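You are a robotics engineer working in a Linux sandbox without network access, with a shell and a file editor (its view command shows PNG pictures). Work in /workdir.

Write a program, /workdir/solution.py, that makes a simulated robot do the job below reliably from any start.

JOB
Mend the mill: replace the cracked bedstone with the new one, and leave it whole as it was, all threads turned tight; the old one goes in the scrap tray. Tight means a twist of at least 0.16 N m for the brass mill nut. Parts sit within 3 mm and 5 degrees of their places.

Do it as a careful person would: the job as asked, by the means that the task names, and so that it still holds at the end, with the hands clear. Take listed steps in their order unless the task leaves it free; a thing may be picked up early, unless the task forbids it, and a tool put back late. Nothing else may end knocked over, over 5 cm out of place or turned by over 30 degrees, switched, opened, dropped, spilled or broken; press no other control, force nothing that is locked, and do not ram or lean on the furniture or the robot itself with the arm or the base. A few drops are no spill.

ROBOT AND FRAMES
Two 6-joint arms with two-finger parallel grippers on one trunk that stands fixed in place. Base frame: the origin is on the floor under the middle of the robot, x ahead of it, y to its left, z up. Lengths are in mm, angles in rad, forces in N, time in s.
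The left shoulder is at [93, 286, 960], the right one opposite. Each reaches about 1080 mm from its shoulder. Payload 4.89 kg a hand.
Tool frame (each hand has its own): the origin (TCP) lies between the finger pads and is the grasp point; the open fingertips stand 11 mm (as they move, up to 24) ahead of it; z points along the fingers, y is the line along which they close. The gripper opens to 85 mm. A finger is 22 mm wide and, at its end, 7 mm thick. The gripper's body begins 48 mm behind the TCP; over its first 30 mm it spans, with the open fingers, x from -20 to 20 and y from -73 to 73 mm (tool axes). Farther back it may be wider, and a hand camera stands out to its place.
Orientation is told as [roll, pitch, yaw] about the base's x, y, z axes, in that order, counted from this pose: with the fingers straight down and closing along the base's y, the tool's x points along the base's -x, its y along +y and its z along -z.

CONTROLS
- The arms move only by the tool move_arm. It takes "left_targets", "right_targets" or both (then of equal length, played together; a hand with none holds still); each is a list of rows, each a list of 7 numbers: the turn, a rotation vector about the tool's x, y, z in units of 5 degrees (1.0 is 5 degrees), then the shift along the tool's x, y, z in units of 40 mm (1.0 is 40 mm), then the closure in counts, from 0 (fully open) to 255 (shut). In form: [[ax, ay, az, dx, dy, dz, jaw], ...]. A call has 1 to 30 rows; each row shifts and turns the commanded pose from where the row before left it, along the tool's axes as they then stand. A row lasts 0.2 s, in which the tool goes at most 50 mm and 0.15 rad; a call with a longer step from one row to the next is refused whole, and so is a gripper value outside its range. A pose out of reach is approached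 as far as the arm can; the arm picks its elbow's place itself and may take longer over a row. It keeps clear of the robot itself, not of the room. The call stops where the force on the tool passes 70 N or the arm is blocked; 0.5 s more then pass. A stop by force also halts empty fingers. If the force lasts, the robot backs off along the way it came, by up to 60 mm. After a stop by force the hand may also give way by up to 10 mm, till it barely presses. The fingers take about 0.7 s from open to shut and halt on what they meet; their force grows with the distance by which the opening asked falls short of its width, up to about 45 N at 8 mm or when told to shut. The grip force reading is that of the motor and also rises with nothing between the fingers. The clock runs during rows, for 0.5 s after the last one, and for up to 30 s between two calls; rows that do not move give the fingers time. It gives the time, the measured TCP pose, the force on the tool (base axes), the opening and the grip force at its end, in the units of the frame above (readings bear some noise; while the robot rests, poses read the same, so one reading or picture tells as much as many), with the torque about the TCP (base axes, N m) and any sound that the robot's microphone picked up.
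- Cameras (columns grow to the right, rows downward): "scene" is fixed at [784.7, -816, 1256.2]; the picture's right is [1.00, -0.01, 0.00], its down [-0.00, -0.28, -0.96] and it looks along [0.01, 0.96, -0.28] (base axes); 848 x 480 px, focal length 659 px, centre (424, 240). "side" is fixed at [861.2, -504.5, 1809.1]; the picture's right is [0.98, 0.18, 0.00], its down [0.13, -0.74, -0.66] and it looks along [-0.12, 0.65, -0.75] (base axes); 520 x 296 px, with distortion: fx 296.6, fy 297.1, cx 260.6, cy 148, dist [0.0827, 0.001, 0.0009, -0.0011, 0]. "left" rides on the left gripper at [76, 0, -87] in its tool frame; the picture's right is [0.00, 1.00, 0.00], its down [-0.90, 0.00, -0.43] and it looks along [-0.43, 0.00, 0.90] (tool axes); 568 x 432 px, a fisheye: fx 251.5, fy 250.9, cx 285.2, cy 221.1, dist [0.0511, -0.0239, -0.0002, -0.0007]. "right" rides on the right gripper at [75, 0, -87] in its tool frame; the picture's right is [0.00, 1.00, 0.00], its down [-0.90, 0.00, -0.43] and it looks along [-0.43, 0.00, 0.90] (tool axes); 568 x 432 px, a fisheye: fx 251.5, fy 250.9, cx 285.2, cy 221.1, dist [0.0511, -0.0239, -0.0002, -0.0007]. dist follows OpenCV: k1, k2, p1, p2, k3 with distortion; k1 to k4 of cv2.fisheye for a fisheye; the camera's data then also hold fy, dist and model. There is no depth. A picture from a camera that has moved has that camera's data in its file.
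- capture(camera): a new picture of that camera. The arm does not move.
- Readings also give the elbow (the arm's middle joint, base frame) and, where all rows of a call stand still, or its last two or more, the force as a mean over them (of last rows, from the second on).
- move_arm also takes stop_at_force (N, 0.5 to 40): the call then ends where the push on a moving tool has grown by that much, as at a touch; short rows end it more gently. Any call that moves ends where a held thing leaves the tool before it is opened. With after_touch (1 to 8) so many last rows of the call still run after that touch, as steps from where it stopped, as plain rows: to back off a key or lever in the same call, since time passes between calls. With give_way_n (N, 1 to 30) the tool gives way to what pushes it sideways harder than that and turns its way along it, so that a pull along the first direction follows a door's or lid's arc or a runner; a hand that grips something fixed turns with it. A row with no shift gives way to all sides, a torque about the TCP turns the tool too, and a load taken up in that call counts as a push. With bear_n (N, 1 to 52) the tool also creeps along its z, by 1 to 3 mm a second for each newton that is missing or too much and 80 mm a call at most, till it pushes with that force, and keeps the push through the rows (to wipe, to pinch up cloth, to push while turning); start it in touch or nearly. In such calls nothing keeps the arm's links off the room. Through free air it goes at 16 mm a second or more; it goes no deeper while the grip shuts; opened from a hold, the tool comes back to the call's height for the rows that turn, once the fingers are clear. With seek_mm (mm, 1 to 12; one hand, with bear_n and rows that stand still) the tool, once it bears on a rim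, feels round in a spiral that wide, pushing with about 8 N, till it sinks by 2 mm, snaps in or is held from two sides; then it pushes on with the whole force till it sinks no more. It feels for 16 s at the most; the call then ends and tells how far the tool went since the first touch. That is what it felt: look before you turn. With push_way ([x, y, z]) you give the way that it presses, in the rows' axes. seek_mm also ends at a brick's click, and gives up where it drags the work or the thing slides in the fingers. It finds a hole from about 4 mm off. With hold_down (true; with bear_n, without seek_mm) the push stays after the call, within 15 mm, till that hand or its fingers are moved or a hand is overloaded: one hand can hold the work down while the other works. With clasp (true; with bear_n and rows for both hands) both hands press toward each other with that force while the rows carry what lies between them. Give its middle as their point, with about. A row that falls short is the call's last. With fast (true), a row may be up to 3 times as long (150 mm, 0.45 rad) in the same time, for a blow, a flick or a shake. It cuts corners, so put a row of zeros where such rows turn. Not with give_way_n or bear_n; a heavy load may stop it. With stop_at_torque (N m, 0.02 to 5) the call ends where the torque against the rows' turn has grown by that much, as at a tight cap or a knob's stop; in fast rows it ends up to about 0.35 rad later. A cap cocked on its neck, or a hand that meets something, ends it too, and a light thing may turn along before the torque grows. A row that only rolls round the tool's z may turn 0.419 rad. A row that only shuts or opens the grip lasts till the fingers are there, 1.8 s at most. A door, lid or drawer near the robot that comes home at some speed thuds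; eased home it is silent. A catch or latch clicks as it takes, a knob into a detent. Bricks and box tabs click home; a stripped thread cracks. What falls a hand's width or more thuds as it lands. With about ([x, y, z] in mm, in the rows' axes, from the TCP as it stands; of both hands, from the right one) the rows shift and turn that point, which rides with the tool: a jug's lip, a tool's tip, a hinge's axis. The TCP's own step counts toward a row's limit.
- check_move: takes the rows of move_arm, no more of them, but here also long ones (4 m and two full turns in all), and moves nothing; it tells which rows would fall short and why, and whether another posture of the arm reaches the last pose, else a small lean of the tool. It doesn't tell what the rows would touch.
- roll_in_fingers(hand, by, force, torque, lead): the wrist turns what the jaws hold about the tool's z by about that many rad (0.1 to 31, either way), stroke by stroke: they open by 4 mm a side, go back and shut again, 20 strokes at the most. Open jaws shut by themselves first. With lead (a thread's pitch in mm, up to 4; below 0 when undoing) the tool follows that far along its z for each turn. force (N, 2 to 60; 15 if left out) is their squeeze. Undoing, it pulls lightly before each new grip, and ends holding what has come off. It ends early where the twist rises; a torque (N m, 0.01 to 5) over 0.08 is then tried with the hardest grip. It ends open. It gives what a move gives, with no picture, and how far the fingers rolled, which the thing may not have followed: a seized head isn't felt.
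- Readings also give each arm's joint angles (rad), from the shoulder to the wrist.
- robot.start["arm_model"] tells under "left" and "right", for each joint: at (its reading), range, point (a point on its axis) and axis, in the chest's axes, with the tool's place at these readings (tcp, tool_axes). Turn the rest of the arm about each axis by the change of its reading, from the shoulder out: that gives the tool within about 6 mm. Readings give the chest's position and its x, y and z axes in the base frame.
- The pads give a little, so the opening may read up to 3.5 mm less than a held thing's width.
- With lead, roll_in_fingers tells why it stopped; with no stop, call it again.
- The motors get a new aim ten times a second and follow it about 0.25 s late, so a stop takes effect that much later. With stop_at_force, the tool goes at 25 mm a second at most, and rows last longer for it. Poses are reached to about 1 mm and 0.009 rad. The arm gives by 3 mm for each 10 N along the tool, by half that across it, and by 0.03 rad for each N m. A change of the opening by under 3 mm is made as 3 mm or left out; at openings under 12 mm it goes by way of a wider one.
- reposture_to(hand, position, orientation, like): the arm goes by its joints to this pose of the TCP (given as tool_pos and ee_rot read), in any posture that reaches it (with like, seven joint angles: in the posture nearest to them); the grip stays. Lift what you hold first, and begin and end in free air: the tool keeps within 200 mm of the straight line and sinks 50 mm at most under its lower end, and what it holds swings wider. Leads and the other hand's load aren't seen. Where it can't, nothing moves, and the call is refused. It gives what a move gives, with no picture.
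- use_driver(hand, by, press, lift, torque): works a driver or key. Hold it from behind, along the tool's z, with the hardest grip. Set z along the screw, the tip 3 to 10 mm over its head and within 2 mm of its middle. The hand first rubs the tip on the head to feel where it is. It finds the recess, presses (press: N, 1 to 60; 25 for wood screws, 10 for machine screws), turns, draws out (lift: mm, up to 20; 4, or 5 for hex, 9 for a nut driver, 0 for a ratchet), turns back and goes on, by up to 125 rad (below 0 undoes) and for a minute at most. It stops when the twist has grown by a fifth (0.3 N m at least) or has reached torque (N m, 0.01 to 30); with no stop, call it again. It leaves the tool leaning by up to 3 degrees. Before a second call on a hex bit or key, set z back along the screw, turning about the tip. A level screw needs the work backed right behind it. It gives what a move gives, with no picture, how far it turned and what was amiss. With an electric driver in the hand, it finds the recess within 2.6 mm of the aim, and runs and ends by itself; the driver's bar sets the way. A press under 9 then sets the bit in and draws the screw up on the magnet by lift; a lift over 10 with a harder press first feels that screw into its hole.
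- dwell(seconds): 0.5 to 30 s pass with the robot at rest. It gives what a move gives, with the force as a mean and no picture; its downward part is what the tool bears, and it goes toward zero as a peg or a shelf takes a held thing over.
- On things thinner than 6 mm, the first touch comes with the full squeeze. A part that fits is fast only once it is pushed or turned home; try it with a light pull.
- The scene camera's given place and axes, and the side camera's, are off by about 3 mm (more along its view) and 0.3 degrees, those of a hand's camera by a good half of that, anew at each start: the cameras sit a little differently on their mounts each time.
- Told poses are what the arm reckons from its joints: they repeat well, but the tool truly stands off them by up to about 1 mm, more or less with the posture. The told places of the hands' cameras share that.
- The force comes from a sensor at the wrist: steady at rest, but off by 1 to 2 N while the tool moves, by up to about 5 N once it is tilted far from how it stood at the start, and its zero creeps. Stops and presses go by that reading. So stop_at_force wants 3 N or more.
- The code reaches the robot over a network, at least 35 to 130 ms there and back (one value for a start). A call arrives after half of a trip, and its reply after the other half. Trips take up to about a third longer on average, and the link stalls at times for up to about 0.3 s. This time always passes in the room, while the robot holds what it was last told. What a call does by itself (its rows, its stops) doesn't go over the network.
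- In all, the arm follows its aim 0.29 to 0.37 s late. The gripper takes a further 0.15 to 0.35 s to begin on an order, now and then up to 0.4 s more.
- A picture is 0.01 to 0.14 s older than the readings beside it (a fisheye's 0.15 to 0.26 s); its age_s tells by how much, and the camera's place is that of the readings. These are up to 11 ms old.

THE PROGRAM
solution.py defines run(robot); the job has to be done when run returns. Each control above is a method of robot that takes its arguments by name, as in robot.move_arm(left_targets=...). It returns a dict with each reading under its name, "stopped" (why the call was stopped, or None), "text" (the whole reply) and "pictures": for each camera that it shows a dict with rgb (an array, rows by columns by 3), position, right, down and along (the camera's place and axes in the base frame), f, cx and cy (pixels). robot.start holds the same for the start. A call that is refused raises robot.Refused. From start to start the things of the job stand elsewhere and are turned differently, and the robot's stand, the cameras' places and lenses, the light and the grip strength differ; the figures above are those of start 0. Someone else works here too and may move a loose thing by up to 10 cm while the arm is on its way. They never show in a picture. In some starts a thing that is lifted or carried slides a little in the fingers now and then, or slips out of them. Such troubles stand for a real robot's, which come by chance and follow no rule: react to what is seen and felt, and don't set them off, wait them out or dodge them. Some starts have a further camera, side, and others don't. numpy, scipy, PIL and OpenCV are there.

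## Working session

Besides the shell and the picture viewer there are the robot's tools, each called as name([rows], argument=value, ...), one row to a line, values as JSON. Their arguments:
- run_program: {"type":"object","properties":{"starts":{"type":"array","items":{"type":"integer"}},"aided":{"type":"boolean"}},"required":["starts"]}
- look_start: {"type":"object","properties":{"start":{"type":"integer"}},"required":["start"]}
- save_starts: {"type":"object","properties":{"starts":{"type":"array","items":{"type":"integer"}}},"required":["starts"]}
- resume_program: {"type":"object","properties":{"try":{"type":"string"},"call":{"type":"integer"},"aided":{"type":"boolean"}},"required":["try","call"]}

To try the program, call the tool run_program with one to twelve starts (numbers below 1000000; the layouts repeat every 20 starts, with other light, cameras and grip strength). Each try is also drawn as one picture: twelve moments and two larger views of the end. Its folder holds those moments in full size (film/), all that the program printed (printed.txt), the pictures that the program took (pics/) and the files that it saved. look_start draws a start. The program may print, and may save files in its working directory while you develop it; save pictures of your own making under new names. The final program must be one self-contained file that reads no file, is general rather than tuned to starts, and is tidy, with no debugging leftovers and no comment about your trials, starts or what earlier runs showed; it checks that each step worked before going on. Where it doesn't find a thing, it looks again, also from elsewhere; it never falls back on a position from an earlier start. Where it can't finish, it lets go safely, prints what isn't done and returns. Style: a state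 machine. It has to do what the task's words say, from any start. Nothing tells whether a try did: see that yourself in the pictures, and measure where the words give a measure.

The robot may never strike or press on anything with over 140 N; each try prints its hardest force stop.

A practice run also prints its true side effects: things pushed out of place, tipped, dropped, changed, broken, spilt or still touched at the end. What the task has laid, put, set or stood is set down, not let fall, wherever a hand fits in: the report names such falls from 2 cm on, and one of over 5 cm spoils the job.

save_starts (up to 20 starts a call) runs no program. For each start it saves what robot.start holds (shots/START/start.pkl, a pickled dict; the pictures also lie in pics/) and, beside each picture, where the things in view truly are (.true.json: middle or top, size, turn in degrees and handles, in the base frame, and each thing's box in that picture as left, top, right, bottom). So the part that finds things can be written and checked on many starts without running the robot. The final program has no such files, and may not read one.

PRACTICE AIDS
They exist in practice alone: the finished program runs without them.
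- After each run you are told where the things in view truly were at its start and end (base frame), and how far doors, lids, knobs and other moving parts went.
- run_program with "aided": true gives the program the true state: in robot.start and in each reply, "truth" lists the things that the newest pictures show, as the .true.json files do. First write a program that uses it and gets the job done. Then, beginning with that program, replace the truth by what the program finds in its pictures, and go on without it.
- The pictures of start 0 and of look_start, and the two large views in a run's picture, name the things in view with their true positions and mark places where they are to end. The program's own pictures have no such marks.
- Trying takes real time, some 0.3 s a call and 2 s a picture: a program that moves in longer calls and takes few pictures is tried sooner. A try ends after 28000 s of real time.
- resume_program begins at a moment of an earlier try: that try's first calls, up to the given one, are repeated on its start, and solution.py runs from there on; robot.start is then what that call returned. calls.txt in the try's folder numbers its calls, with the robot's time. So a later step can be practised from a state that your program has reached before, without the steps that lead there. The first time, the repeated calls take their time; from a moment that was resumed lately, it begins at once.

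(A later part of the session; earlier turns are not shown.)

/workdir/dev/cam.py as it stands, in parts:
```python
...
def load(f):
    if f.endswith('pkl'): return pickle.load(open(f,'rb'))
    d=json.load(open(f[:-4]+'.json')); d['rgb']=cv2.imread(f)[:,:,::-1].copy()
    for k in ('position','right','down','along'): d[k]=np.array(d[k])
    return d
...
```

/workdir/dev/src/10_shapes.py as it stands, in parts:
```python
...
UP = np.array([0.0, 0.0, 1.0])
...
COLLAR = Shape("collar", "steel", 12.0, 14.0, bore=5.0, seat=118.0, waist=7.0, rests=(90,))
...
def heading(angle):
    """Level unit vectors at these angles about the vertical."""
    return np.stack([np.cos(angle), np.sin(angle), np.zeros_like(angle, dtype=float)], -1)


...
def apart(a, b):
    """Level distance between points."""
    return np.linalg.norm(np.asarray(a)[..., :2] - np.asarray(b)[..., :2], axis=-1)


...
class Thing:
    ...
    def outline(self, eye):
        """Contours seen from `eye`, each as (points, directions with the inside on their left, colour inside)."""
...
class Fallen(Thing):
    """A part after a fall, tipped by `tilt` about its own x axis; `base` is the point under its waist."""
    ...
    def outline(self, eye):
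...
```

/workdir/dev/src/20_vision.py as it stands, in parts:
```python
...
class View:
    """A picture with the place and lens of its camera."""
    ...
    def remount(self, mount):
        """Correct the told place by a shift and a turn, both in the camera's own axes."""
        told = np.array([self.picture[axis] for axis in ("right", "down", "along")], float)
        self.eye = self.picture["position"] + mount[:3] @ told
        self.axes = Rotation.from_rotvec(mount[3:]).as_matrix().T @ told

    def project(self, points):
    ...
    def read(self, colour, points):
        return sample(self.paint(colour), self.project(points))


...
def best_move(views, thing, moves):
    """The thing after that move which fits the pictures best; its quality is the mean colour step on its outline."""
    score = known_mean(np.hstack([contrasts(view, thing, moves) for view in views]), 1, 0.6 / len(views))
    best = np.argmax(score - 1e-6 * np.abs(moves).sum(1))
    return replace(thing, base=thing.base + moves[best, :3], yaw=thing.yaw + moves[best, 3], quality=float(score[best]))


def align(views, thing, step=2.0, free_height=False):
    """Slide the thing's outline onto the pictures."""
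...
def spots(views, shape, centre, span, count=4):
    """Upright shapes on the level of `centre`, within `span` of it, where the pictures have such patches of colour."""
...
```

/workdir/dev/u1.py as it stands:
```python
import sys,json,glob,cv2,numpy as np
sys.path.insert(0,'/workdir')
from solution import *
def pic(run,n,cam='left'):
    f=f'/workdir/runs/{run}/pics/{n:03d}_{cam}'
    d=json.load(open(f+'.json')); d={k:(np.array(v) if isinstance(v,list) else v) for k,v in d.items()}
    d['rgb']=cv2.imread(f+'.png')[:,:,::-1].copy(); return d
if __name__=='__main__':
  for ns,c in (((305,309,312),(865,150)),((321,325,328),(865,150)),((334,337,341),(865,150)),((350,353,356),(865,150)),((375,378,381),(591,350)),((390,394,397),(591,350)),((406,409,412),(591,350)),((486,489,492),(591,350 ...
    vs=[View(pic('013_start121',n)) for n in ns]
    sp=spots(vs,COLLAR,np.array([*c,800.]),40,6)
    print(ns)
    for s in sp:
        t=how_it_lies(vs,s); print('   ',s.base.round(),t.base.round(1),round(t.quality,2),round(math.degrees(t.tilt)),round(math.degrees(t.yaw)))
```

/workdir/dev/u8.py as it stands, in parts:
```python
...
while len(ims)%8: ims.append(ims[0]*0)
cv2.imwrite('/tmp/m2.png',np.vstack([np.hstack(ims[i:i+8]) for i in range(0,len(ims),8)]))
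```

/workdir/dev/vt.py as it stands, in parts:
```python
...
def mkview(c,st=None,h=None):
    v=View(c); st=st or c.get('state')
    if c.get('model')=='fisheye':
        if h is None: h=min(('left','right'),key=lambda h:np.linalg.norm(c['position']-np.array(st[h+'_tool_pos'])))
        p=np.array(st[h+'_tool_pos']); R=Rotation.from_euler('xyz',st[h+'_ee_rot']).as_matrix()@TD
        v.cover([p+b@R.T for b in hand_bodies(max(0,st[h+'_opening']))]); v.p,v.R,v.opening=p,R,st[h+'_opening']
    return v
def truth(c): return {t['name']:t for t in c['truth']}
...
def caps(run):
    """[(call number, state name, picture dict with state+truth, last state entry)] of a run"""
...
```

run_program(starts=[132,133,134,135,136,137,138,139,140,141,142,143], aided=true)

```text
start 132: the program ran to its end; ended at 605 s after 250 calls; force stops 0; side effects: none; picture: runs/014_start132/film.png
truly, at the start (base frame, mm): green mill middle [622.0, -259.0, 884.0], turned -102.0 degrees; bedstone middle [613.0, -585.0, 811.0], turned -145.0 degrees; red runner stone middle [622.0, -259.0, 873.0], turned -102.0 degrees; copper hopper middle [622.0, -259.0, 901.0], turned -102.0 degrees; steel collar middle [622.0, -259.0, 925.0], turned -102.0 degrees; green crank middle [615.0, -290.0, 953.0], turned -102.0 degrees; brass mill nut middle [622.0, -259.0, 963.0], turned -102.0 degrees; cracked bedstone middle [622.0, -259.0, 851.0], turned -102.0 degrees; scrap top [630.0, -705.0, 804.0], turned 0.0 degrees; scrap tray middle [630.0, -705.0, 811.0], turned 0.0 degrees; water mister trigger middle [825.0, -754.0, 980.0], turned to -0.0 degrees (shut 0.0, open 20.0)
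truly, at the end (base frame, mm): green mill middle [622.0, -259.0, 884.0], turned -102.0 degrees; bedstone middle [613.0, -585.0, 811.0], turned -145.0 degrees; red runner stone middle [622.0, -259.0, 873.0], turned -102.0 degrees; copper hopper middle [622.0, -259.0, 901.0], turned -102.0 degrees; steel collar middle [688.0, -434.0, 807.0], turned -117.0 degrees; green crank middle [588.0, -129.0, 822.0], turned -146.0 degrees; brass mill nut middle [712.0, -159.0, 808.0], turned 147.0 degrees; cracked bedstone middle [622.0, -259.0, 851.0], turned -102.0 degrees; scrap top [630.0, -705.0, 804.0], turned 0.0 degrees; agate burnisher middle [768.0, -360.0, 806.0], turned 90.0 degrees; varnish brush middle [797.0, -373.0, 806.0], turned 90.0 degrees; bole brush middle [825.0, -370.0, 805.0], turned 90.0 degrees; flat gesso brush middle [875.0, -370.0, 808.0], turned 90.0 degrees; sanding block middle [820.0, -540.0, 815.0], turned 0.0 degrees; varnish lid middle [960.0, -470.0, 853.0], turned -90.0 degrees; red bole lid middle [970.0, -385.0, 848.0], turned -90.0 degrees
truly, parts that move: water mister trigger turns from 0 (shut) to 20 (open) degrees: -0 at the start, -0 to -0 on the way, -0 at the end; card drawer slides from 0 (shut) to 340 (open) mm: 0 at the start, 0 to 0 on the way, 0 at the end; gilding drawer slides from 0 (shut) to 340 (open) mm: 0 at the start, 0 to 0 on the way, 0 at the end
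lift: the collar slipped from the fingers
grip: the collar isn't between the fingers
lay_down: the collar slipped from the fingers

start 133: the program ran to its end; ended at 567 s after 219 calls; force stops 0; side effects: none; picture: runs/014_start133/film.png
truly, at the start (base frame, mm): green mill middle [687.0, 401.0, 884.0], turned -19.0 degrees; bedstone middle [781.0, 281.0, 811.0], turned -176.0 degrees; red runner stone middle [687.0, 401.0, 873.0], turned -19.0 degrees; copper hopper middle [687.0, 401.0, 901.0], turned -19.0 degrees; steel collar middle [687.0, 401.0, 925.0], turned -19.0 degrees; green crank middle [717.0, 391.0, 953.0], turned -19.0 degrees; brass mill nut middle [687.0, 401.0, 963.0], turned -19.0 degrees; cracked bedstone middle [687.0, 401.0, 851.0], turned -19.0 degrees; scrap top [979.0, 124.0, 804.0], turned 45.0 degrees
truly, at the end (base frame, mm): 
truly, parts that move: card drawer slides from 0 (shut) to 340 (open) mm: 0 at the start, 0 to 0 on the way, 0 at the end; gilding drawer slides from 0 (shut) to 340 (open) mm: 0 at the start, 0 to 0 on the way, 0 at the end
lift: the collar slipped from the fingers

start 134: the program ran to its end; ended at 625 s after 248 calls; force stops 0; side effects: none; picture: runs/014_start134/film.png
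truly, at the start (base frame, mm): green mill middle [767.0, 259.0, 884.0], turned -87.0 degrees; bedstone middle [865.0, 104.0, 811.0], turned -95.0 degrees; red runner stone middle [767.0, 259.0, 873.0], turned -87.0 degrees; copper hopper middle [767.0, 259.0, 901.0], turned -87.0 degrees; steel collar middle [767.0, 259.0, 925.0], turned -87.0 degrees; green crank middle [768.0, 227.0, 953.0], turned -87.0 degrees; brass mill nut middle [767.0, 259.0, 963.0], turned -87.0 degrees; cracked bedstone middle [767.0, 259.0, 851.0], turned -87.0 degrees; scrap top [979.0, 53.0, 804.0], turned 45.0 degrees
truly, at the end (base frame, mm): green mill middle [767.0, 259.0, 884.0], turned -87.0 degrees; bedstone middle [865.0, 104.0, 811.0], turned -95.0 degrees; red runner stone middle [767.0, 259.0, 873.0], turned -87.0 degrees; copper hopper middle [767.0, 259.0, 901.0], turned -87.0 degrees; steel collar middle [617.0, 408.0, 807.0], turned -121.0 degrees; green crank middle [643.0, 491.0, 822.0], turned 21.0 degrees; brass mill nut middle [904.0, 239.0, 808.0], turned -165.0 degrees; cracked bedstone middle [767.0, 259.0, 851.0], turned -87.0 degrees; scrap top [979.0, 53.0, 804.0], turned 45.0 degrees; finished olive panel middle [764.0, 601.0, 809.0], turned -47.0 degrees; agate burnisher middle [833.0, 395.0, 806.0], turned 135.0 degrees; varnish brush middle [862.0, 406.0, 806.0], turned 135.0 degrees; gilded panel middle [665.0, 700.0, 809.0], turned -44.0 degrees; bole brush middle [880.0, 428.0, 805.0], turned 135.0 degrees; flat gesso brush middle [916.0, 463.0, 808.0], turned 135.0 degrees; gesso lid middle [930.0, 590.0, 858.0], turned -45.0 degrees
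truly, parts that move: card drawer slides from 0 (shut) to 340 (open) mm: 0 at the start, 0 to 0 on the way, 0 at the end; water mister trigger turns from 0 (shut) to 20 (open) degrees: -0 at the start, -0 to -0 on the way, -0 at the end; gilding drawer slides from 0 (shut) to 340 (open) mm: 0 at the start, 0 to 0 on the way, 0 at the end

start 135: the program ran to its end; ended at 529 s after 219 calls; force stops 0; side effects: none; picture: runs/014_start135/film.png
truly, at the start (base frame, mm): green mill middle [717.0, 268.0, 884.0], turned -23.0 degrees; bedstone middle [764.0, 48.0, 811.0], turned -143.0 degrees; red runner stone middle [717.0, 268.0, 873.0], turned -23.0 degrees; copper hopper middle [717.0, 268.0, 901.0], turned -23.0 degrees; steel collar middle [717.0, 268.0, 925.0], turned -23.0 degrees; green crank middle [746.0, 256.0, 953.0], turned -23.0 degrees; brass mill nut middle [717.0, 268.0, 963.0], turned -23.0 degrees; cracked bedstone middle [717.0, 268.0, 851.0], turned -23.0 degrees; scrap top [911.0, 43.0, 804.0], turned -137.0 degrees
truly, at the end (base frame, mm): green mill middle [717.0, 268.0, 884.0], turned -23.0 degrees; bedstone middle [764.0, 48.0, 811.0], turned -143.0 degrees; red runner stone middle [717.0, 268.0, 873.0], turned -23.0 degrees; copper hopper middle [717.0, 268.0, 901.0], turned -22.0 degrees; steel collar middle [523.0, 440.0, 807.0], turned -112.0 degrees; green crank middle [644.0, 427.0, 822.0], turned -2.0 degrees; brass mill nut middle [829.0, 177.0, 808.0], turned -143.0 degrees; cracked bedstone middle [717.0, 268.0, 851.0], turned -23.0 degrees; scrap top [911.0, 43.0, 804.0], turned -137.0 degrees; gilded panel middle [629.0, 665.0, 809.0], turned -44.0 degrees; beech paint case middle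 [368.0, 594.0, 817.0], turned -45.0 degrees; finished olive panel middle [728.0, 566.0, 809.0], turned -47.0 degrees; gessoed panel middle [530.0, 764.0, 809.0], turned -46.0 degrees; agate burnisher middle [798.0, 359.0, 806.0], turned 135.0 degrees; gilding drawer middle [503.0, 585.0, 670.0], slid to 0.0 (shut 0.0, open 340.0); varnish brush middle [827.0, 371.0, 806.0], turned 135.0 degrees
truly, parts that move: card drawer slides from 0 (shut) to 340 (open) mm: 0 at the start, 0 to 0 on the way, 0 at the end; gilding drawer slides from 0 (shut) to 340 (open) mm: 0 at the start, 0 to 0 on the way, 0 at the end
grip: the left hand was stopped: stopped in row 1 (left hand): the held thing left the tool; the commanded pose is now the measured one

start 136: the program ran to its end; ended at 634 s after 252 calls; force stops 0; side effects: none; picture: runs/014_start136/film.png
truly, at the start (base frame, mm): green mill middle [761.0, 208.0, 884.0], turned -68.0 degrees; bedstone middle [866.0, 21.0, 811.0], turned -161.0 degrees; red runner stone middle [761.0, 208.0, 873.0], turned -68.0 degrees; copper hopper middle [761.0, 208.0, 901.0], turned -68.0 degrees; steel collar middle [761.0, 208.0, 925.0], turned -68.0 degrees; green crank middle [772.0, 179.0, 953.0], turned -68.0 degrees; brass mill nut middle [761.0, 208.0, 963.0], turned -68.0 degrees; cracked bedstone middle [761.0, 208.0, 851.0], turned -68.0 degrees; scrap top [1015.0, -53.0, 804.0], turned 45.0 degrees; beech paint case middle [438.0, 523.0, 817.0], turned -45.0 degrees
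truly, at the end (base frame, mm): green mill middle [761.0, 208.0, 884.0], turned -68.0 degrees; bedstone middle [866.0, 21.0, 811.0], turned -161.0 degrees; red runner stone middle [761.0, 208.0, 873.0], turned -68.0 degrees; copper hopper middle [761.0, 208.0, 901.0], turned -68.0 degrees; steel collar middle [601.0, 355.0, 807.0], turned -79.0 degrees; green crank middle [647.0, 406.0, 822.0], turned 62.0 degrees; brass mill nut middle [622.0, 296.0, 808.0], turned -178.0 degrees; cracked bedstone middle [761.0, 208.0, 851.0], turned -68.0 degrees; scrap top [1015.0, -53.0, 804.0], turned 45.0 degrees; finished olive panel middle [799.0, 495.0, 809.0], turned -47.0 degrees; gilded panel middle [700.0, 594.0, 809.0], turned -44.0 degrees; beech paint case middle [438.0, 523.0, 817.0], turned -45.0 degrees; agate burnisher middle [868.0, 289.0, 806.0], turned 135.0 degrees; gessoed panel middle [601.0, 693.0, 809.0], turned -46.0 degrees; varnish brush middle [898.0, 300.0, 806.0], turned 135.0 degrees; bole brush middle [916.0, 322.0, 805.0], turned 135.0 degrees
truly, parts that move: card drawer slides from 0 (shut) to 340 (open) mm: 0 at the start, 0 to 0 on the way, 0 at the end; gilding drawer slides from 0 (shut) to 340 (open) mm: 0 at the start, 0 to 0 on the way, 0 at the end
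grip: the collar isn't between the fingers

start 137: the program ran to its end; ended at 621 s after 247 calls; force stops 0; side effects: none; picture: runs/014_start137/film.png
truly, at the start (base frame, mm): green mill middle [626.0, -305.0, 884.0], turned -104.0 degrees; bedstone middle [695.0, -487.0, 811.0], turned 155.0 degrees; red runner stone middle [626.0, -305.0, 873.0], turned -104.0 degrees; copper hopper middle [626.0, -305.0, 901.0], turned -104.0 degrees; steel collar middle [626.0, -305.0, 925.0], turned -104.0 degrees; green crank middle [618.0, -335.0, 953.0], turned -104.0 degrees; brass mill nut middle [626.0, -305.0, 963.0], turned -104.0 degrees; cracked bedstone middle [626.0, -305.0, 851.0], turned -104.0 degrees; scrap top [630.0, -605.0, 804.0], turned 0.0 degrees
truly, at the end (base frame, mm): green mill middle [626.0, -304.0, 884.0], turned -104.0 degrees; bedstone middle [695.0, -487.0, 811.0], turned 155.0 degrees; red runner stone middle [626.0, -304.0, 873.0], turned -104.0 degrees; copper hopper middle [626.0, -304.0, 901.0], turned -104.0 degrees; steel collar middle [605.0, -480.0, 807.0], turned -145.0 degrees; green crank middle [696.0, -117.0, 822.0], turned -164.0 degrees; brass mill nut middle [700.0, -193.0, 808.0], turned 144.0 degrees; cracked bedstone middle [626.0, -304.0, 851.0], turned -104.0 degrees; scrap top [630.0, -605.0, 804.0], turned 0.0 degrees; sanding block middle [820.0, -440.0, 815.0], turned 0.0 degrees; water mister trigger middle [825.0, -655.0, 980.0], turned to -0.0 degrees (shut 0.0, open 20.0); scrap tray middle [630.0, -605.0, 811.0], turned 0.0 degrees; sponge middle [820.0, -520.0, 816.0]; agate burnisher middle [768.0, -260.0, 806.0], turned 90.0 degrees; varnish brush middle [797.0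, -273.0, 806.0], turned 90.0 degrees; teaspoon middle [815.0, -585.0, 807.0], turned 0.0 degrees
truly, parts that move: card drawer slides from 0 (shut) to 340 (open) mm: 0 at the start, 0 to 0 on the way, 0 at the end; water mister trigger turns from 0 (shut) to 20 (open) degrees: -0 at the start, -0 to -0 on the way, -0 at the end; cloth drawer slides from 0 (shut) to 340 (open) mm: 0 at the start, 0 to 0 on the way, 0 at the end; gilding drawer slides from 0 (shut) to 340 (open) mm: 0 at the start, 0 to 0 on the way, 0 at the end

start 138: the program ran to its end; ended at 516 s after 220 calls; force stops 0; side effects: none; picture: runs/014_start138/film.png
truly, at the start (base frame, mm): green mill middle [556.0, -206.0, 884.0], turned -128.0 degrees; bedstone middle [536.0, -423.0, 811.0], turned -30.0 degrees; red runner stone middle [556.0, -206.0, 873.0], turned -128.0 degrees; copper hopper middle [556.0, -206.0, 901.0], turned -128.0 degrees; steel collar middle [556.0, -206.0, 925.0], turned -128.0 degrees; green crank middle [537.0, -231.0, 953.0], turned -128.0 degrees; brass mill nut middle [556.0, -206.0, 963.0], turned -128.0 degrees; cracked bedstone middle [556.0, -206.0, 851.0], turned -128.0 degrees; scrap top [580.0, -655.0, 804.0], turned 0.0 degrees; water mister trigger middle [775.0, -704.0, 980.0], turned to -0.0 degrees (shut 0.0, open 20.0); scrap tray middle [580.0, -655.0, 811.0], turned 0.0 degrees; water mister middle [775.0, -735.0, 912.0], turned -90.0 degrees; sponge middle [770.0, -570.0, 816.0]; sanding block middle [770.0, -490.0, 815.0], turned 0.0 degrees; teaspoon middle [765.0, -635.0, 807.0], turned 0.0 degrees; stirring stick middle [715.0, -760.0, 802.0], turned -90.0 degrees
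truly, at the end (base frame, mm): green mill middle [556.0, -207.0, 884.0], turned -128.0 degrees; bedstone middle [536.0, -423.0, 811.0], turned -30.0 degrees; red runner stone middle [556.0, -207.0, 873.0], turned -128.0 degrees; copper hopper middle [556.0, -207.0, 901.0], turned -128.0 degrees; steel collar middle [585.0, -528.0, 807.0], turned -160.0 degrees; green crank middle [544.0, -82.0, 822.0], turned -160.0 degrees; brass mill nut middle [644.0, -107.0, 808.0], turned 123.0 degrees; cracked bedstone middle [556.0, -207.0, 851.0], turned -128.0 degrees; scrap top [580.0, -655.0, 804.0], turned 0.0 degrees; sanding block middle [770.0, -490.0, 815.0], turned 0.0 degrees; water mister trigger middle [781.0, -704.0, 980.0], turned to -0.0 degrees (shut 0.0, open 20.0); sponge middle [770.0, -570.0, 816.0]; scrap tray middle [580.0, -655.0, 811.0], turned 0.0 degrees; agate burnisher middle [718.0, -310.0, 806.0], turned 90.0 degrees; varnish brush middle [747.0, -323.0, 806.0], turned 90.0 degrees; teaspoon middle [765.0, -635.0, 807.0], turned 0.0 degrees
truly, parts that move: water mister trigger turns from 0 (shut) to 20 (open) degrees: -0 at the start, -0 to -0 on the way, -0 at the end; card drawer slides from 0 (shut) to 340 (open) mm: 0 at the start, 0 to 0 on the way, 0 at the end; gilding drawer slides from 0 (shut) to 340 (open) mm: 0 at the start, 0 to 0 on the way, 0 at the end; cloth drawer slides from 0 (shut) to 340 (open) mm: 0 at the start, 0 to 0 on the way, 0 at the end
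lift: the collar slipped from the fingers

start 139: the program ran to its end; ended at 485 s after 191 calls; force stops 0; side effects: none; picture: runs/014_start139/film.png
truly, at the start (base frame, mm): green mill middle [675.0, 313.0, 884.0], turned -83.0 degrees; bedstone middle [728.0, 156.0, 811.0], turned -99.0 degrees; red runner stone middle [675.0, 313.0, 873.0], turned -83.0 degrees; copper hopper middle [675.0, 313.0, 901.0], turned -83.0 degrees; steel collar middle [675.0, 313.0, 925.0], turned -83.0 degrees; green crank middle [679.0, 282.0, 953.0], turned -83.0 degrees; brass mill nut middle [675.0, 313.0, 963.0], turned -83.0 degrees; cracked bedstone middle [675.0, 313.0, 851.0], turned -83.0 degrees; scrap top [857.0, 72.0, 804.0], turned 1.0 degrees; gilded panel middle [594.0, 700.0, 809.0], turned -44.0 degrees; finished olive panel middle [693.0, 601.0, 809.0], turned -47.0 degrees; beech paint case middle [332.0, 629.0, 817.0], turned -45.0 degrees; gessoed panel middle [495.0, 799.0, 809.0], turned -46.0 degrees
truly, at the end (base frame, mm): green mill middle [675.0, 313.0, 884.0], turned -83.0 degrees; bedstone middle [728.0, 156.0, 811.0], turned -99.0 degrees; red runner stone middle [675.0, 313.0, 873.0], turned -83.0 degrees; copper hopper middle [675.0, 313.0, 901.0], turned -83.0 degrees; steel collar middle [498.0, 472.0, 807.0], turned -67.0 degrees; green crank middle [819.0, 231.0, 822.0], turned -5.0 degrees; brass mill nut middle [621.0, 449.0, 808.0], turned -179.0 degrees; cracked bedstone middle [675.0, 313.0, 851.0], turned -83.0 degrees; scrap top [857.0, 72.0, 804.0], turned 1.0 degrees; gilded panel middle [594.0, 700.0, 809.0], turned -44.0 degrees; finished olive panel middle [693.0, 601.0, 809.0], turned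 -47.0 degrees; beech paint case middle [332.0, 629.0, 817.0], turned -45.0 degrees; gessoed panel middle [495.0, 799.0, 809.0], turned -46.0 degrees; agate burnisher middle [762.0, 395.0, 806.0], turned 135.0 degrees; gilding drawer middle [468.0, 620.0, 670.0], slid to 0.0 (shut 0.0, open 340.0); varnish brush middle [792.0, 406.0, 806.0], turned 135.0 degrees
truly, parts that move: card drawer slides from 0 (shut) to 340 (open) mm: 0 at the start, 0 to 0 on the way, 0 at the end; gilding drawer slides from 0 (shut) to 340 (open) mm: 0 at the start, 0 to 0 on the way, 0 at the end
grip: the left hand was stopped: stopped in row 1 (left hand): the held thing left the tool; the commanded pose is now the measured one
lift: the collar slipped from the fingers

start 140: the program ran to its end; ended at 517 s after 238 calls; force stops 0; side effects: burnisher was pushed out of place; picture: runs/014_start140/film.png
truly, at the start (base frame, mm): green mill middle [750.0, 206.0, 884.0], turned -8.0 degrees; bedstone middle [881.0, 14.0, 811.0], turned -64.0 degrees; red runner stone middle [750.0, 206.0, 873.0], turned -8.0 degrees; copper hopper middle [750.0, 206.0, 901.0], turned -8.0 degrees; steel collar middle [750.0, 206.0, 925.0], turned -8.0 degrees; green crank middle [781.0, 202.0, 953.0], turned -8.0 degrees; brass mill nut middle [750.0, 206.0, 963.0], turned -8.0 degrees; cracked bedstone middle [750.0, 206.0, 851.0], turned -8.0 degrees; scrap top [1015.0, -53.0, 804.0], turned 45.0 degrees; beech paint case middle [438.0, 523.0, 817.0], turned -45.0 degrees
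truly, at the end (base frame, mm): green mill middle [750.0, 206.0, 884.0], turned -8.0 degrees; bedstone middle [881.0, 14.0, 811.0], turned -64.0 degrees; red runner stone middle [750.0, 206.0, 873.0], turned -8.0 degrees; copper hopper middle [750.0, 206.0, 901.0], turned -8.0 degrees; steel collar middle [880.0, 284.0, 812.0], turned -53.0 degrees; green crank middle [609.0, 253.0, 822.0], turned -68.0 degrees; brass mill nut middle [861.0, 114.0, 808.0], turned -125.0 degrees; cracked bedstone middle [750.0, 206.0, 851.0], turned -8.0 degrees; scrap top [1015.0, -53.0, 804.0], turned 45.0 degrees; beech paint case middle [438.0, 523.0, 817.0], turned -45.0 degrees
truly, parts that move: card drawer slides from 0 (shut) to 340 (open) mm: 0 at the start, 0 to 0 on the way, 0 at the end; gilding drawer slides from 0 (shut) to 340 (open) mm: 0 at the start, 0 to 0 on the way, 0 at the end; light box power button slides from 0 (shut) to 2 (open) mm: -0 at the start, -0 to -0 on the way, -0 at the end; kitchen scale tare button slides from 0 (shut) to 2 (open) mm: -0 at the start, -0 to -0 on the way, -0 at the end; water mister trigger turns from 0 (shut) to 20 (open) degrees: -0 at the start, -0 to -0 on the way, -0 at the end
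lay_down: the left hand was stopped: stopped in row 21 (left hand): the held thing left the tool; the commanded pose is now the measured one
The collar is nowhere to be seen.
Not done: the new bedstone isn't on the mill; the collar isn't on the mill; the crank isn't on the mill; the nut isn't on the mill; the cracked bedstone isn't in the scrap tray.

start 141: the program ran to its end; ended at 673 s after 258 calls; force stops 0; side effects: none; picture: runs/014_start141/film.png
truly, at the start (base frame, mm): green mill middle [744.0, 233.0, 884.0], turned -25.0 degrees; bedstone middle [873.0, 173.0, 811.0], turned 57.0 degrees; red runner stone middle [744.0, 233.0, 873.0], turned -25.0 degrees; copper hopper middle [744.0, 233.0, 901.0], turned -25.0 degrees; steel collar middle [744.0, 233.0, 925.0], turned -25.0 degrees; green crank middle [773.0, 220.0, 953.0], turned -25.0 degrees; brass mill nut middle [744.0, 233.0, 963.0], turned -25.0 degrees; cracked bedstone middle [744.0, 233.0, 851.0], turned -25.0 degrees; scrap top [909.0, 53.0, 804.0], turned 45.0 degrees
truly, at the end (base frame, mm): green mill middle [744.0, 233.0, 884.0], turned -25.0 degrees; bedstone middle [617.0, 297.0, 811.0], turned 136.0 degrees; red runner stone middle [744.0, 233.0, 873.0], turned -25.0 degrees; copper hopper middle [744.0, 233.0, 901.0], turned -25.0 degrees; steel collar middle [557.0, 393.0, 807.0], turned -7.0 degrees; green crank middle [523.0, 504.0, 822.0], turned 61.0 degrees; brass mill nut middle [688.0, 357.0, 808.0], turned -145.0 degrees; cracked bedstone middle [744.0, 233.0, 851.0], turned -25.0 degrees; scrap top [909.0, 53.0, 804.0], turned 45.0 degrees; finished olive panel middle [693.0, 601.0, 809.0], turned -47.0 degrees; agate burnisher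 middle [762.0, 395.0, 806.0], turned 135.0 degrees; varnish brush middle [792.0, 406.0, 806.0], turned 135.0 degrees; bole brush middle [810.0, 428.0, 805.0], turned 135.0 degrees; gilded panel middle [594.0, 700.0, 809.0], turned -44.0 degrees; flat gesso brush middle [845.0, 463.0, 808.0], turned 135.0 degrees; gesso lid middle [859.0, 590.0, 858.0], turned -45.0 degrees
truly, parts that move: water mister trigger turns from 0 (shut) to 20 (open) degrees: -0 at the start, -0 to -0 on the way, -0 at the end; cloth drawer slides from 0 (shut) to 340 (open) mm: 0 at the start, 0 to 0 on the way, 0 at the end; card drawer slides from 0 (shut) to 340 (open) mm: 0 at the start, 0 to 0 on the way, 0 at the end; gilding drawer slides from 0 (shut) to 340 (open) mm: 0 at the start, 0 to 0 on the way, 0 at the end
lift: the new bedstone slipped from the fingers

start 142: the program ran to its end; ended at 620 s after 247 calls; force stops 0; side effects: none; picture: runs/014_start142/film.png
truly, at the start (base frame, mm): green mill middle [687.0, 221.0, 884.0], turned -42.0 degrees; bedstone middle [773.0, 107.0, 811.0], turned -10.0 degrees; red runner stone middle [687.0, 221.0, 873.0], turned -42.0 degrees; copper hopper middle [687.0, 221.0, 901.0], turned -42.0 degrees; steel collar middle [687.0, 221.0, 925.0], turned -42.0 degrees; green crank middle [710.0, 200.0, 953.0], turned -42.0 degrees; brass mill nut middle [687.0, 221.0, 963.0], turned -42.0 degrees; cracked bedstone middle [687.0, 221.0, 851.0], turned -42.0 degrees; scrap top [944.0, 18.0, 804.0], turned 45.0 degrees
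truly, at the end (base frame, mm): green mill middle [687.0, 221.0, 884.0], turned -42.0 degrees; bedstone middle [773.0, 107.0, 811.0], turned -10.0 degrees; red runner stone middle [687.0, 221.0, 873.0], turned -42.0 degrees; copper hopper middle [687.0, 221.0, 901.0], turned -42.0 degrees; steel collar middle [510.0, 417.0, 807.0], turned 63.0 degrees; green crank middle [898.0, 177.0, 822.0], turned -24.0 degrees; brass mill nut middle [703.0, 370.0, 808.0], turned -143.0 degrees; cracked bedstone middle [687.0, 221.0, 851.0], turned -42.0 degrees; scrap top [944.0, 18.0, 804.0], turned 45.0 degrees; beech paint case middle [368.0, 594.0, 817.0], turned -45.0 degrees; gilded panel middle [629.0, 665.0, 809.0], turned -44.0 degrees; finished olive panel middle [728.0, 566.0, 809.0], turned -47.0 degrees; gessoed panel middle [530.0, 764.0, 809.0], turned -46.0 degrees; agate burnisher middle [798.0, 359.0, 806.0], turned 135.0 degrees; gilding drawer middle [503.0, 585.0, 670.0], slid to 0.0 (shut 0.0, open 340.0); varnish brush middle [827.0, 371.0, 806.0], turned 135.0 degrees
truly, parts that move: card drawer slides from 0 (shut) to 340 (open) mm: 0 at the start, 0 to 0 on the way, 0 at the end; water mister trigger turns from 0 (shut) to 20 (open) degrees: -0 at the start, -0 to -0 on the way, -0 at the end; gilding drawer slides from 0 (shut) to 340 (open) mm: 0 at the start, 0 to 0 on the way, 0 at the end

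start 143: the program ran to its end; ended at 1016 s after 427 calls; force stops 0; side effects: none; picture: runs/014_start143/film.png
truly, at the start (base frame, mm): green mill middle [559.0, -308.0, 884.0], turned -80.0 degrees; bedstone middle [558.0, -518.0, 811.0], turned 60.0 degrees; red runner stone middle [559.0, -308.0, 873.0], turned -80.0 degrees; copper hopper middle [559.0, -308.0, 901.0], turned -80.0 degrees; steel collar middle [559.0, -308.0, 925.0], turned -80.0 degrees; green crank middle [564.0, -339.0, 953.0], turned -79.0 degrees; brass mill nut middle [559.0, -308.0, 963.0], turned -79.0 degrees; cracked bedstone middle [559.0, -308.0, 851.0], turned -80.0 degrees; scrap top [580.0, -655.0, 804.0], turned 0.0 degrees; scrap tray middle [580.0, -655.0, 811.0], turned 0.0 degrees; water mister trigger middle [775.0, -704.0, 980.0], turned to -0.0 degrees (shut 0.0, open 20.0)
truly, at the end (base frame, mm): 
truly, parts that move: water mister trigger turns from 0 (shut) to 20 (open) degrees: -0 at the start, -0 to -0 on the way, -0 at the end; card drawer slides from 0 (shut) to 340 (open) mm: 0 at the start, 0 to 0 on the way, 0 at the end; gilding drawer slides from 0 (shut) to 340 (open) mm: 0 at the start, 0 to 0 on the way, 0 at the end
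grip: the collar isn't between the fingers
grip: the collar isn't between the fingers
grip: the collar isn't between the fingers
grip: the collar isn't between the fingers
grip: the collar isn't between the fingers
grip: the collar isn't between the fingers
grip: the collar isn't between the fingers
grip: the collar isn't between the fingers
grip: the collar isn't between the fingers
```

```bash
cd /workdir/dev; cat > u9.py <<'E'
import pickle,glob,sys,math,numpy as np
for r in sorted(glob.glob('/workdir/runs/%s*'%sys.argv[1])):
    L=pickle.load(open(r+'/log.pkl','rb')); tr=None; out=[]; prev=None; n=0; op=None
    for e in L:
        if e['kind']=='call':
            n+=1
            t={t['name']:t for t in e['reply'].get('truth') or []}.get('steel collar'); tr=t or tr
            if e['name']=='move_arm': op=min(e['reply']['left_opening'],e['reply']['right_opening'])
            continue
        c=e['things'].get('collar')
        if e['kind']=='trouble': out.append('!%s@%d(op%.0f)'%(e['name'],n,op)); continue
        if prev=='search' and c is not None and e['errand'][1]=='collar' or e['name']=='grip' and c is not None and c[3] and c[2] and len(sys.argv)>2:
            dy=(math.degrees(c[1])-tr['yaw']+90)%180-90
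            out.append('%s[t%d/%d q%.2f d%.0f%s]'%(e['name'][0],math.degrees(c[3]),tr['tilt'],c[2],np.hypot(*(c[0][:2]-tr['centre'][:2])),' y%+d'%dy if c[3] else ''))
        prev=e['name']
    print(r[-3:],' '.join(out))
E
python3 u9.py 014 | cut -c1-900
```

```text
132 !lift@101(op14) !grip@123(op14) c[t90/0 q0.00 d2 y+40] !lay_down@145(op14) c[t90/90 q0.59 d2 y+3] c[t90/0 q0.00 d2 y-8] c[t90/90 q0.61 d1 y+3] e[t0/0 q0.61 d2]
133 c[t90/90 q0.62 d1 y+0] c[t90/0 q0.00 d1 y+76] !lift@160(op14) c[t90/0 q0.00 d0 y-79] c[t90/90 q0.65 d1 y+1] e[t0/176 q0.70 d1]
134 c[t90/90 q0.60 d1 y+1] c[t90/0 q0.00 d1 y+78] c[t90/90 q0.58 d1 y+4] c[t90/0 q0.00 d1 y+49] c[t90/90 q0.60 d1 y+3] e[t0/0 q0.61 d1]
135 c[t90/90 q0.72 d2 y+1] c[t90/180 q0.00 d2 y+42] c[t90/90 q0.72 d3 y+0] c[t90/180 q0.00 d2 y+89] !grip@207(op13) e[t0/180 q0.64 d2]
136 c[t90/90 q0.68 d2 y-5] c[t90/90 q0.69 d1 y+3] c[t90/180 q0.00 d1 y+9] c[t90/90 q0.64 d1 y+1] c[t90/180 q0.00 d1 y+31] !grip@230(op14) e[t0/180 q0.66 d1]
137 c[t90/90 q0.63 d2 y+5] c[t90/175 q0.00 d1 y+50] c[t90/90 q0.68 d2 y+2] c[t90/0 q0.00 d1 y-37] c[t90/90 q0.64 d1 y+5] e[t0/180 q0.67 d0]
138 c[t90/90 q0.64 d0 y+5] c[t90/179 q0.00 d1 y-30] !lift@161(op14) c[t90/180 q0.00 d1 y-52] c[t90/90 q0.64 d2 y+1] e[t0/0 q0.62 d1]
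139 !grip@113(op14) c[t90/0 q0.00 d1 y-9] c[t90/90 q0.61 d1 y-1] c[t90/178 q0.00 d0 y+53] !lift@179(op14) e[t0/180 q0.58 d1]
140 c[t90/0 q0.00 d1 y-25] !lay_down@137(op12)
141 !lift@31(op46) c[t90/0 q0.00 d1 y-75] c[t90/90 q0.73 d2 y+0] c[t90/179 q0.00 d1 y-62] c[t90/90 q0.67 d0 y+2] e[t0/180 q0.67 d1]
142 c[t90/90 q0.66 d1 y+1] c[t90/0 q0.00 d1 y-81] c[t90/90 q0.65 d1 y+0] c[t90/0 q0.00 d1 y+44] c[t90/90 q0.61 d1 y-3] e[t0/0 q0.66 d1]
143 c[t90/90 q0.56 d3 y+16] c[t90/0 q0.00 d1 y+25] c[t90/90 q0.61 d3 y+3] c[t90/0 q0.00 d1 y+55] c[t90/90 q0.52 d3 y+67] !grip@237(op14) c[t90/90 q0.48 d3 y+86] !grip@257(op14) c[t90/90 q0.51 d2 y+87] !grip@277(op14) c[t90/90 q0.51 d2 y+83] !grip@296(op14) c[t90/90 q0.51 d2 y+80] !grip@315(op14) c[t90/90 q0.49 d3 y+74] !grip@334(op14) c[t90/90 q0.51 d2 y+76] !grip@353(op14) c[t90/90 q0.48 d2 y+80] !grip@372(op14) c[t90/90 q0.50 d2 y+70] !grip@391(op14) c[t90/90 q0.56 d1 y+1] e[t0/180 q0.61 d1]
```

```bash
cd /workdir/dev; cat > u10.py <<'E'
from vt import *
import u1
cases=[]
for r in sorted(glob.glob('/workdir/runs/014*')):
    C,L=caps(r.split('/')[-1]); grp=[]; last=None
    for n,s,c,se in C:
        t=truth(c).get('steel collar')
        if se is not last: grp=[]; last=se
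        if s!='search' or not t or abs(t['tilt']-90)>10: continue
        v=mkview(c,h=c['hand']); pic={k:x for k,x in c.items() if k not in('truth','state')}
        grp.append((pic,se['mounts'][c['hand']],v.covered))
        if len(grp)==3: cases.append((r[-3:]+':%d'%n,list(grp),np.r_[t['centre'][:2],se['things']['mill'][0][2]],math.radians(t['yaw'])))
for ns in ((375,378,381),(486,489,492)):
    cases.append(('121',[(u1.pic('013_start121',n),np.zeros(6),np.zeros((432,568),np.uint8)) for n in ns],np.array([591,350,800.]),math.radians(96)))
pickle.dump(cases,open('side_cases.pkl','wb')); print(len(cases))
E
timeout 500 python3 u10.py 2>&1 | tail -2 | cut -c1-200; cat > u11.py <<'E'
from vt import *
CS=[]
for nm,ps,c,yaw in pickle.load(open('side_cases.pkl','rb')):
    vs=[]
    for p,m,cov in ps: v=View(p); v.remount(m); v.covered=cov; vs.append(v)
    CS.append((nm,vs,c,yaw))
if __name__=='__main__':
    ims=[]
    for nm,vs,c,yaw in CS:
        if not nm.startswith('143') and not nm.startswith('135') or len(ims)>=24: continue
        for v in vs:
            p=np.clip(v.project(c+12*UP).round().astype(int)-16,0,[536,400])
            a=cv2.resize(np.ascontiguousarray(v.picture['rgb'][p[1]:p[1]+32,p[0]:p[0]+32,::-1]),None,fx=5,fy=5,interpolation=cv2.INTER_CUBIC)
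            for u in v.project(Fallen(COLLAR,c,yaw,tilt=math.pi/2).outline(v.eye)[0][0]): cv2.circle(a,tuple(((u-p+.5)*5).round().astype(int).tolist()),0,(255,0,255),-1)
            cv2.putText(a,nm,(2,12),0,.45,(0,255,255)); ims.append(a)
    while len(ims)%6: ims.append(ims[0]*0)
    cv2.imwrite('/tmp/m2.png',np.vstack([np.hstack(ims[i:i+6]) for i in range(0,len(ims),6)]))
E
python3 u11.py 2>&1 | tail -3 | cut -c1-200
```

```text
38
```

View /tmp/m2.png

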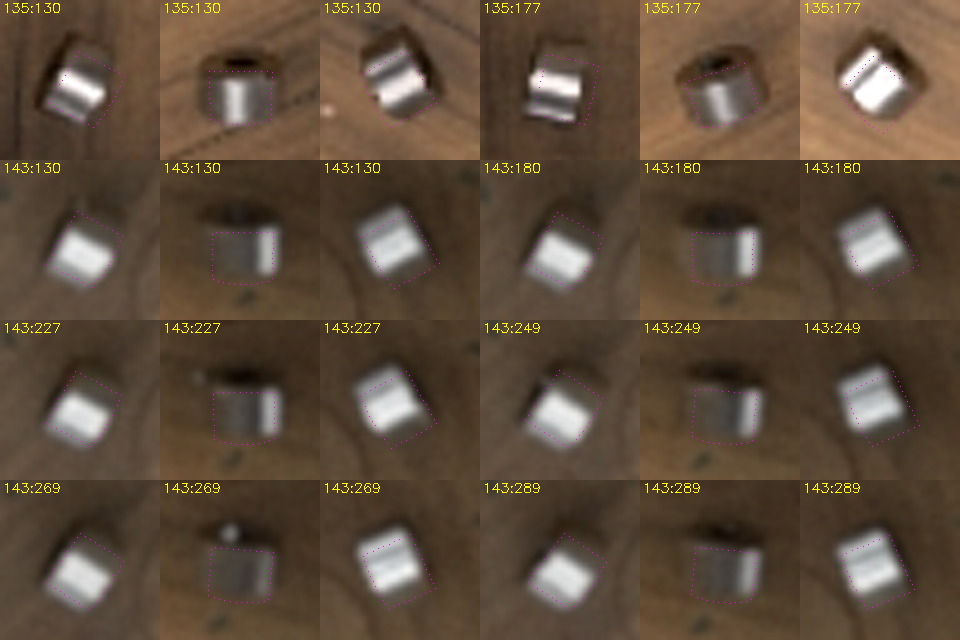

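```bash
cd /workdir/dev; cat > u12.py <<'E'
from u11 import *
taps=np.arange(-15.0,16.0,2.5); shifts=np.array(list(itertools.product(taps,taps,[0],[0])))
def wall(base,yaws,half,spread):
    across,along=heading(yaws)[:,None,None],heading(yaws+math.pi/2)[:,None,None]
    a=np.linspace(-spread,spread,15)[:,None,None]
    return base+12*(np.sin(a)*across+(1+np.cos(a))*UP)+np.linspace(-half,half,7)[:,None]*along
yaws=np.radians(np.arange(0,180,5.)); R={}
for nm,vs,c,yaw in CS:
    sp=spots(vs,COLLAR,c,30,1)[0]
    for lab,y0 in (('spot',None),('fit0',0.0),('fitT',yaw)):
        b=sp.base if y0 is None else align(vs,best_move(vs,Fallen(COLLAR,sp.base,y0,tilt=math.pi/2),shifts),1.0).base
        for half in (3,4,5):
            for spread in (0.6,0.9):
                for col in ('shade','glint'):
                    L=np.array([v.read(col,wall(b,yaws,half,spread)) for v in vs])
                    al=np.nanmean(np.nanstd(L,-1),(0,2)); tot=np.nanmean(np.nanstd(L.reshape(3,len(yaws),-1),-1),0)
                    for k,s in (('abs',al),('rel',al/tot)):
                        i=np.argmin(s); e=(math.degrees(yaws[i]-yaw)+90)%180-90
                        far=abs((np.degrees(yaws-yaw)+90)%180-90)>40
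                        R.setdefault((lab,half,spread,col,k),[]).append((e,s[far].min()/s[~far].min(),apart(b,c)))
for k,v in sorted(R.items(),key=lambda kv:-np.min(np.array(kv[1])[:,1]))[:72]:
    v=np.array(v)
    if k[0]!='fitT' and v[:,1].min()>1.1: print(k,'maxerr %.0f rms %.1f  margin min %.2f med %.2f  poserr max %.1f'%(abs(v[:,0]).max(),np.sqrt((v[:,0]**2).mean()),v[:,1].min(),np.median(v[:,1]),v[:,2].max()))
E
timeout 560 python3 u12.py 2>&1 | head -24 | cut -c1-160
```

```text
('fit0', 3, 0.6, 'glint', 'rel') maxerr 4 rms 2.0  margin min 2.44 med 6.79  poserr max 3.4
('fit0', 3, 0.9, 'glint', 'abs') maxerr 4 rms 2.0  margin min 2.40 med 6.13  poserr max 3.4
('fit0', 3, 0.6, 'shade', 'rel') maxerr 4 rms 2.0  margin min 2.36 med 7.15  poserr max 3.4
('fit0', 3, 0.6, 'glint', 'abs') maxerr 4 rms 2.0  margin min 2.34 med 6.26  poserr max 3.4
('fit0', 3, 0.9, 'shade', 'abs') maxerr 4 rms 2.0  margin min 2.33 med 6.09  poserr max 3.4
('fit0', 3, 0.6, 'shade', 'abs') maxerr 4 rms 2.0  margin min 2.27 med 6.60  poserr max 3.4
('fit0', 3, 0.9, 'glint', 'rel') maxerr 4 rms 2.0  margin min 2.04 med 6.29  poserr max 3.4
('fit0', 4, 0.9, 'shade', 'abs') maxerr 4 rms 2.0  margin min 1.93 med 4.29  poserr max 3.4
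('fit0', 4, 0.9, 'glint', 'abs') maxerr 4 rms 2.0  margin min 1.82 med 4.19  poserr max 3.4
('fit0', 3, 0.9, 'shade', 'rel') maxerr 4 rms 2.0  margin min 1.79 med 5.67  poserr max 3.4
('fit0', 4, 0.6, 'shade', 'abs') maxerr 5 rms 2.2  margin min 1.75 med 4.37  poserr max 3.4
('fit0', 4, 0.6, 'shade', 'rel') maxerr 5 rms 2.2  margin min 1.74 med 4.47  poserr max 3.4
('fit0', 4, 0.6, 'glint', 'rel') maxerr 5 rms 2.2  margin min 1.74 med 4.45  poserr max 3.4
('fit0', 4, 0.6, 'glint', 'abs') maxerr 5 rms 2.2  margin min 1.72 med 4.29  poserr max 3.4
('fit0', 4, 0.9, 'glint', 'rel') maxerr 4 rms 2.0  margin min 1.43 med 4.15  poserr max 3.4
('fit0', 5, 0.6, 'shade', 'abs') maxerr 6 rms 2.5  margin min 1.41 med 2.90  poserr max 3.4
('fit0', 5, 0.6, 'glint', 'abs') maxerr 5 rms 2.4  margin min 1.37 med 2.86  poserr max 3.4
('fit0', 5, 0.9, 'shade', 'abs') maxerr 6 rms 2.5  margin min 1.37 med 2.93  poserr max 3.4
('fit0', 5, 0.6, 'glint', 'rel') maxerr 5 rms 2.4  margin min 1.31 med 2.84  poserr max 3.4
('fit0', 5, 0.6, 'shade', 'rel') maxerr 6 rms 2.5  margin min 1.30 med 2.75  poserr max 3.4
('fit0', 4, 0.9, 'shade', 'rel') maxerr 4 rms 2.0  margin min 1.26 med 3.87  poserr max 3.4
('fit0', 5, 0.9, 'glint', 'abs') maxerr 5 rms 2.3  margin min 1.24 med 2.89  poserr max 3.4
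```

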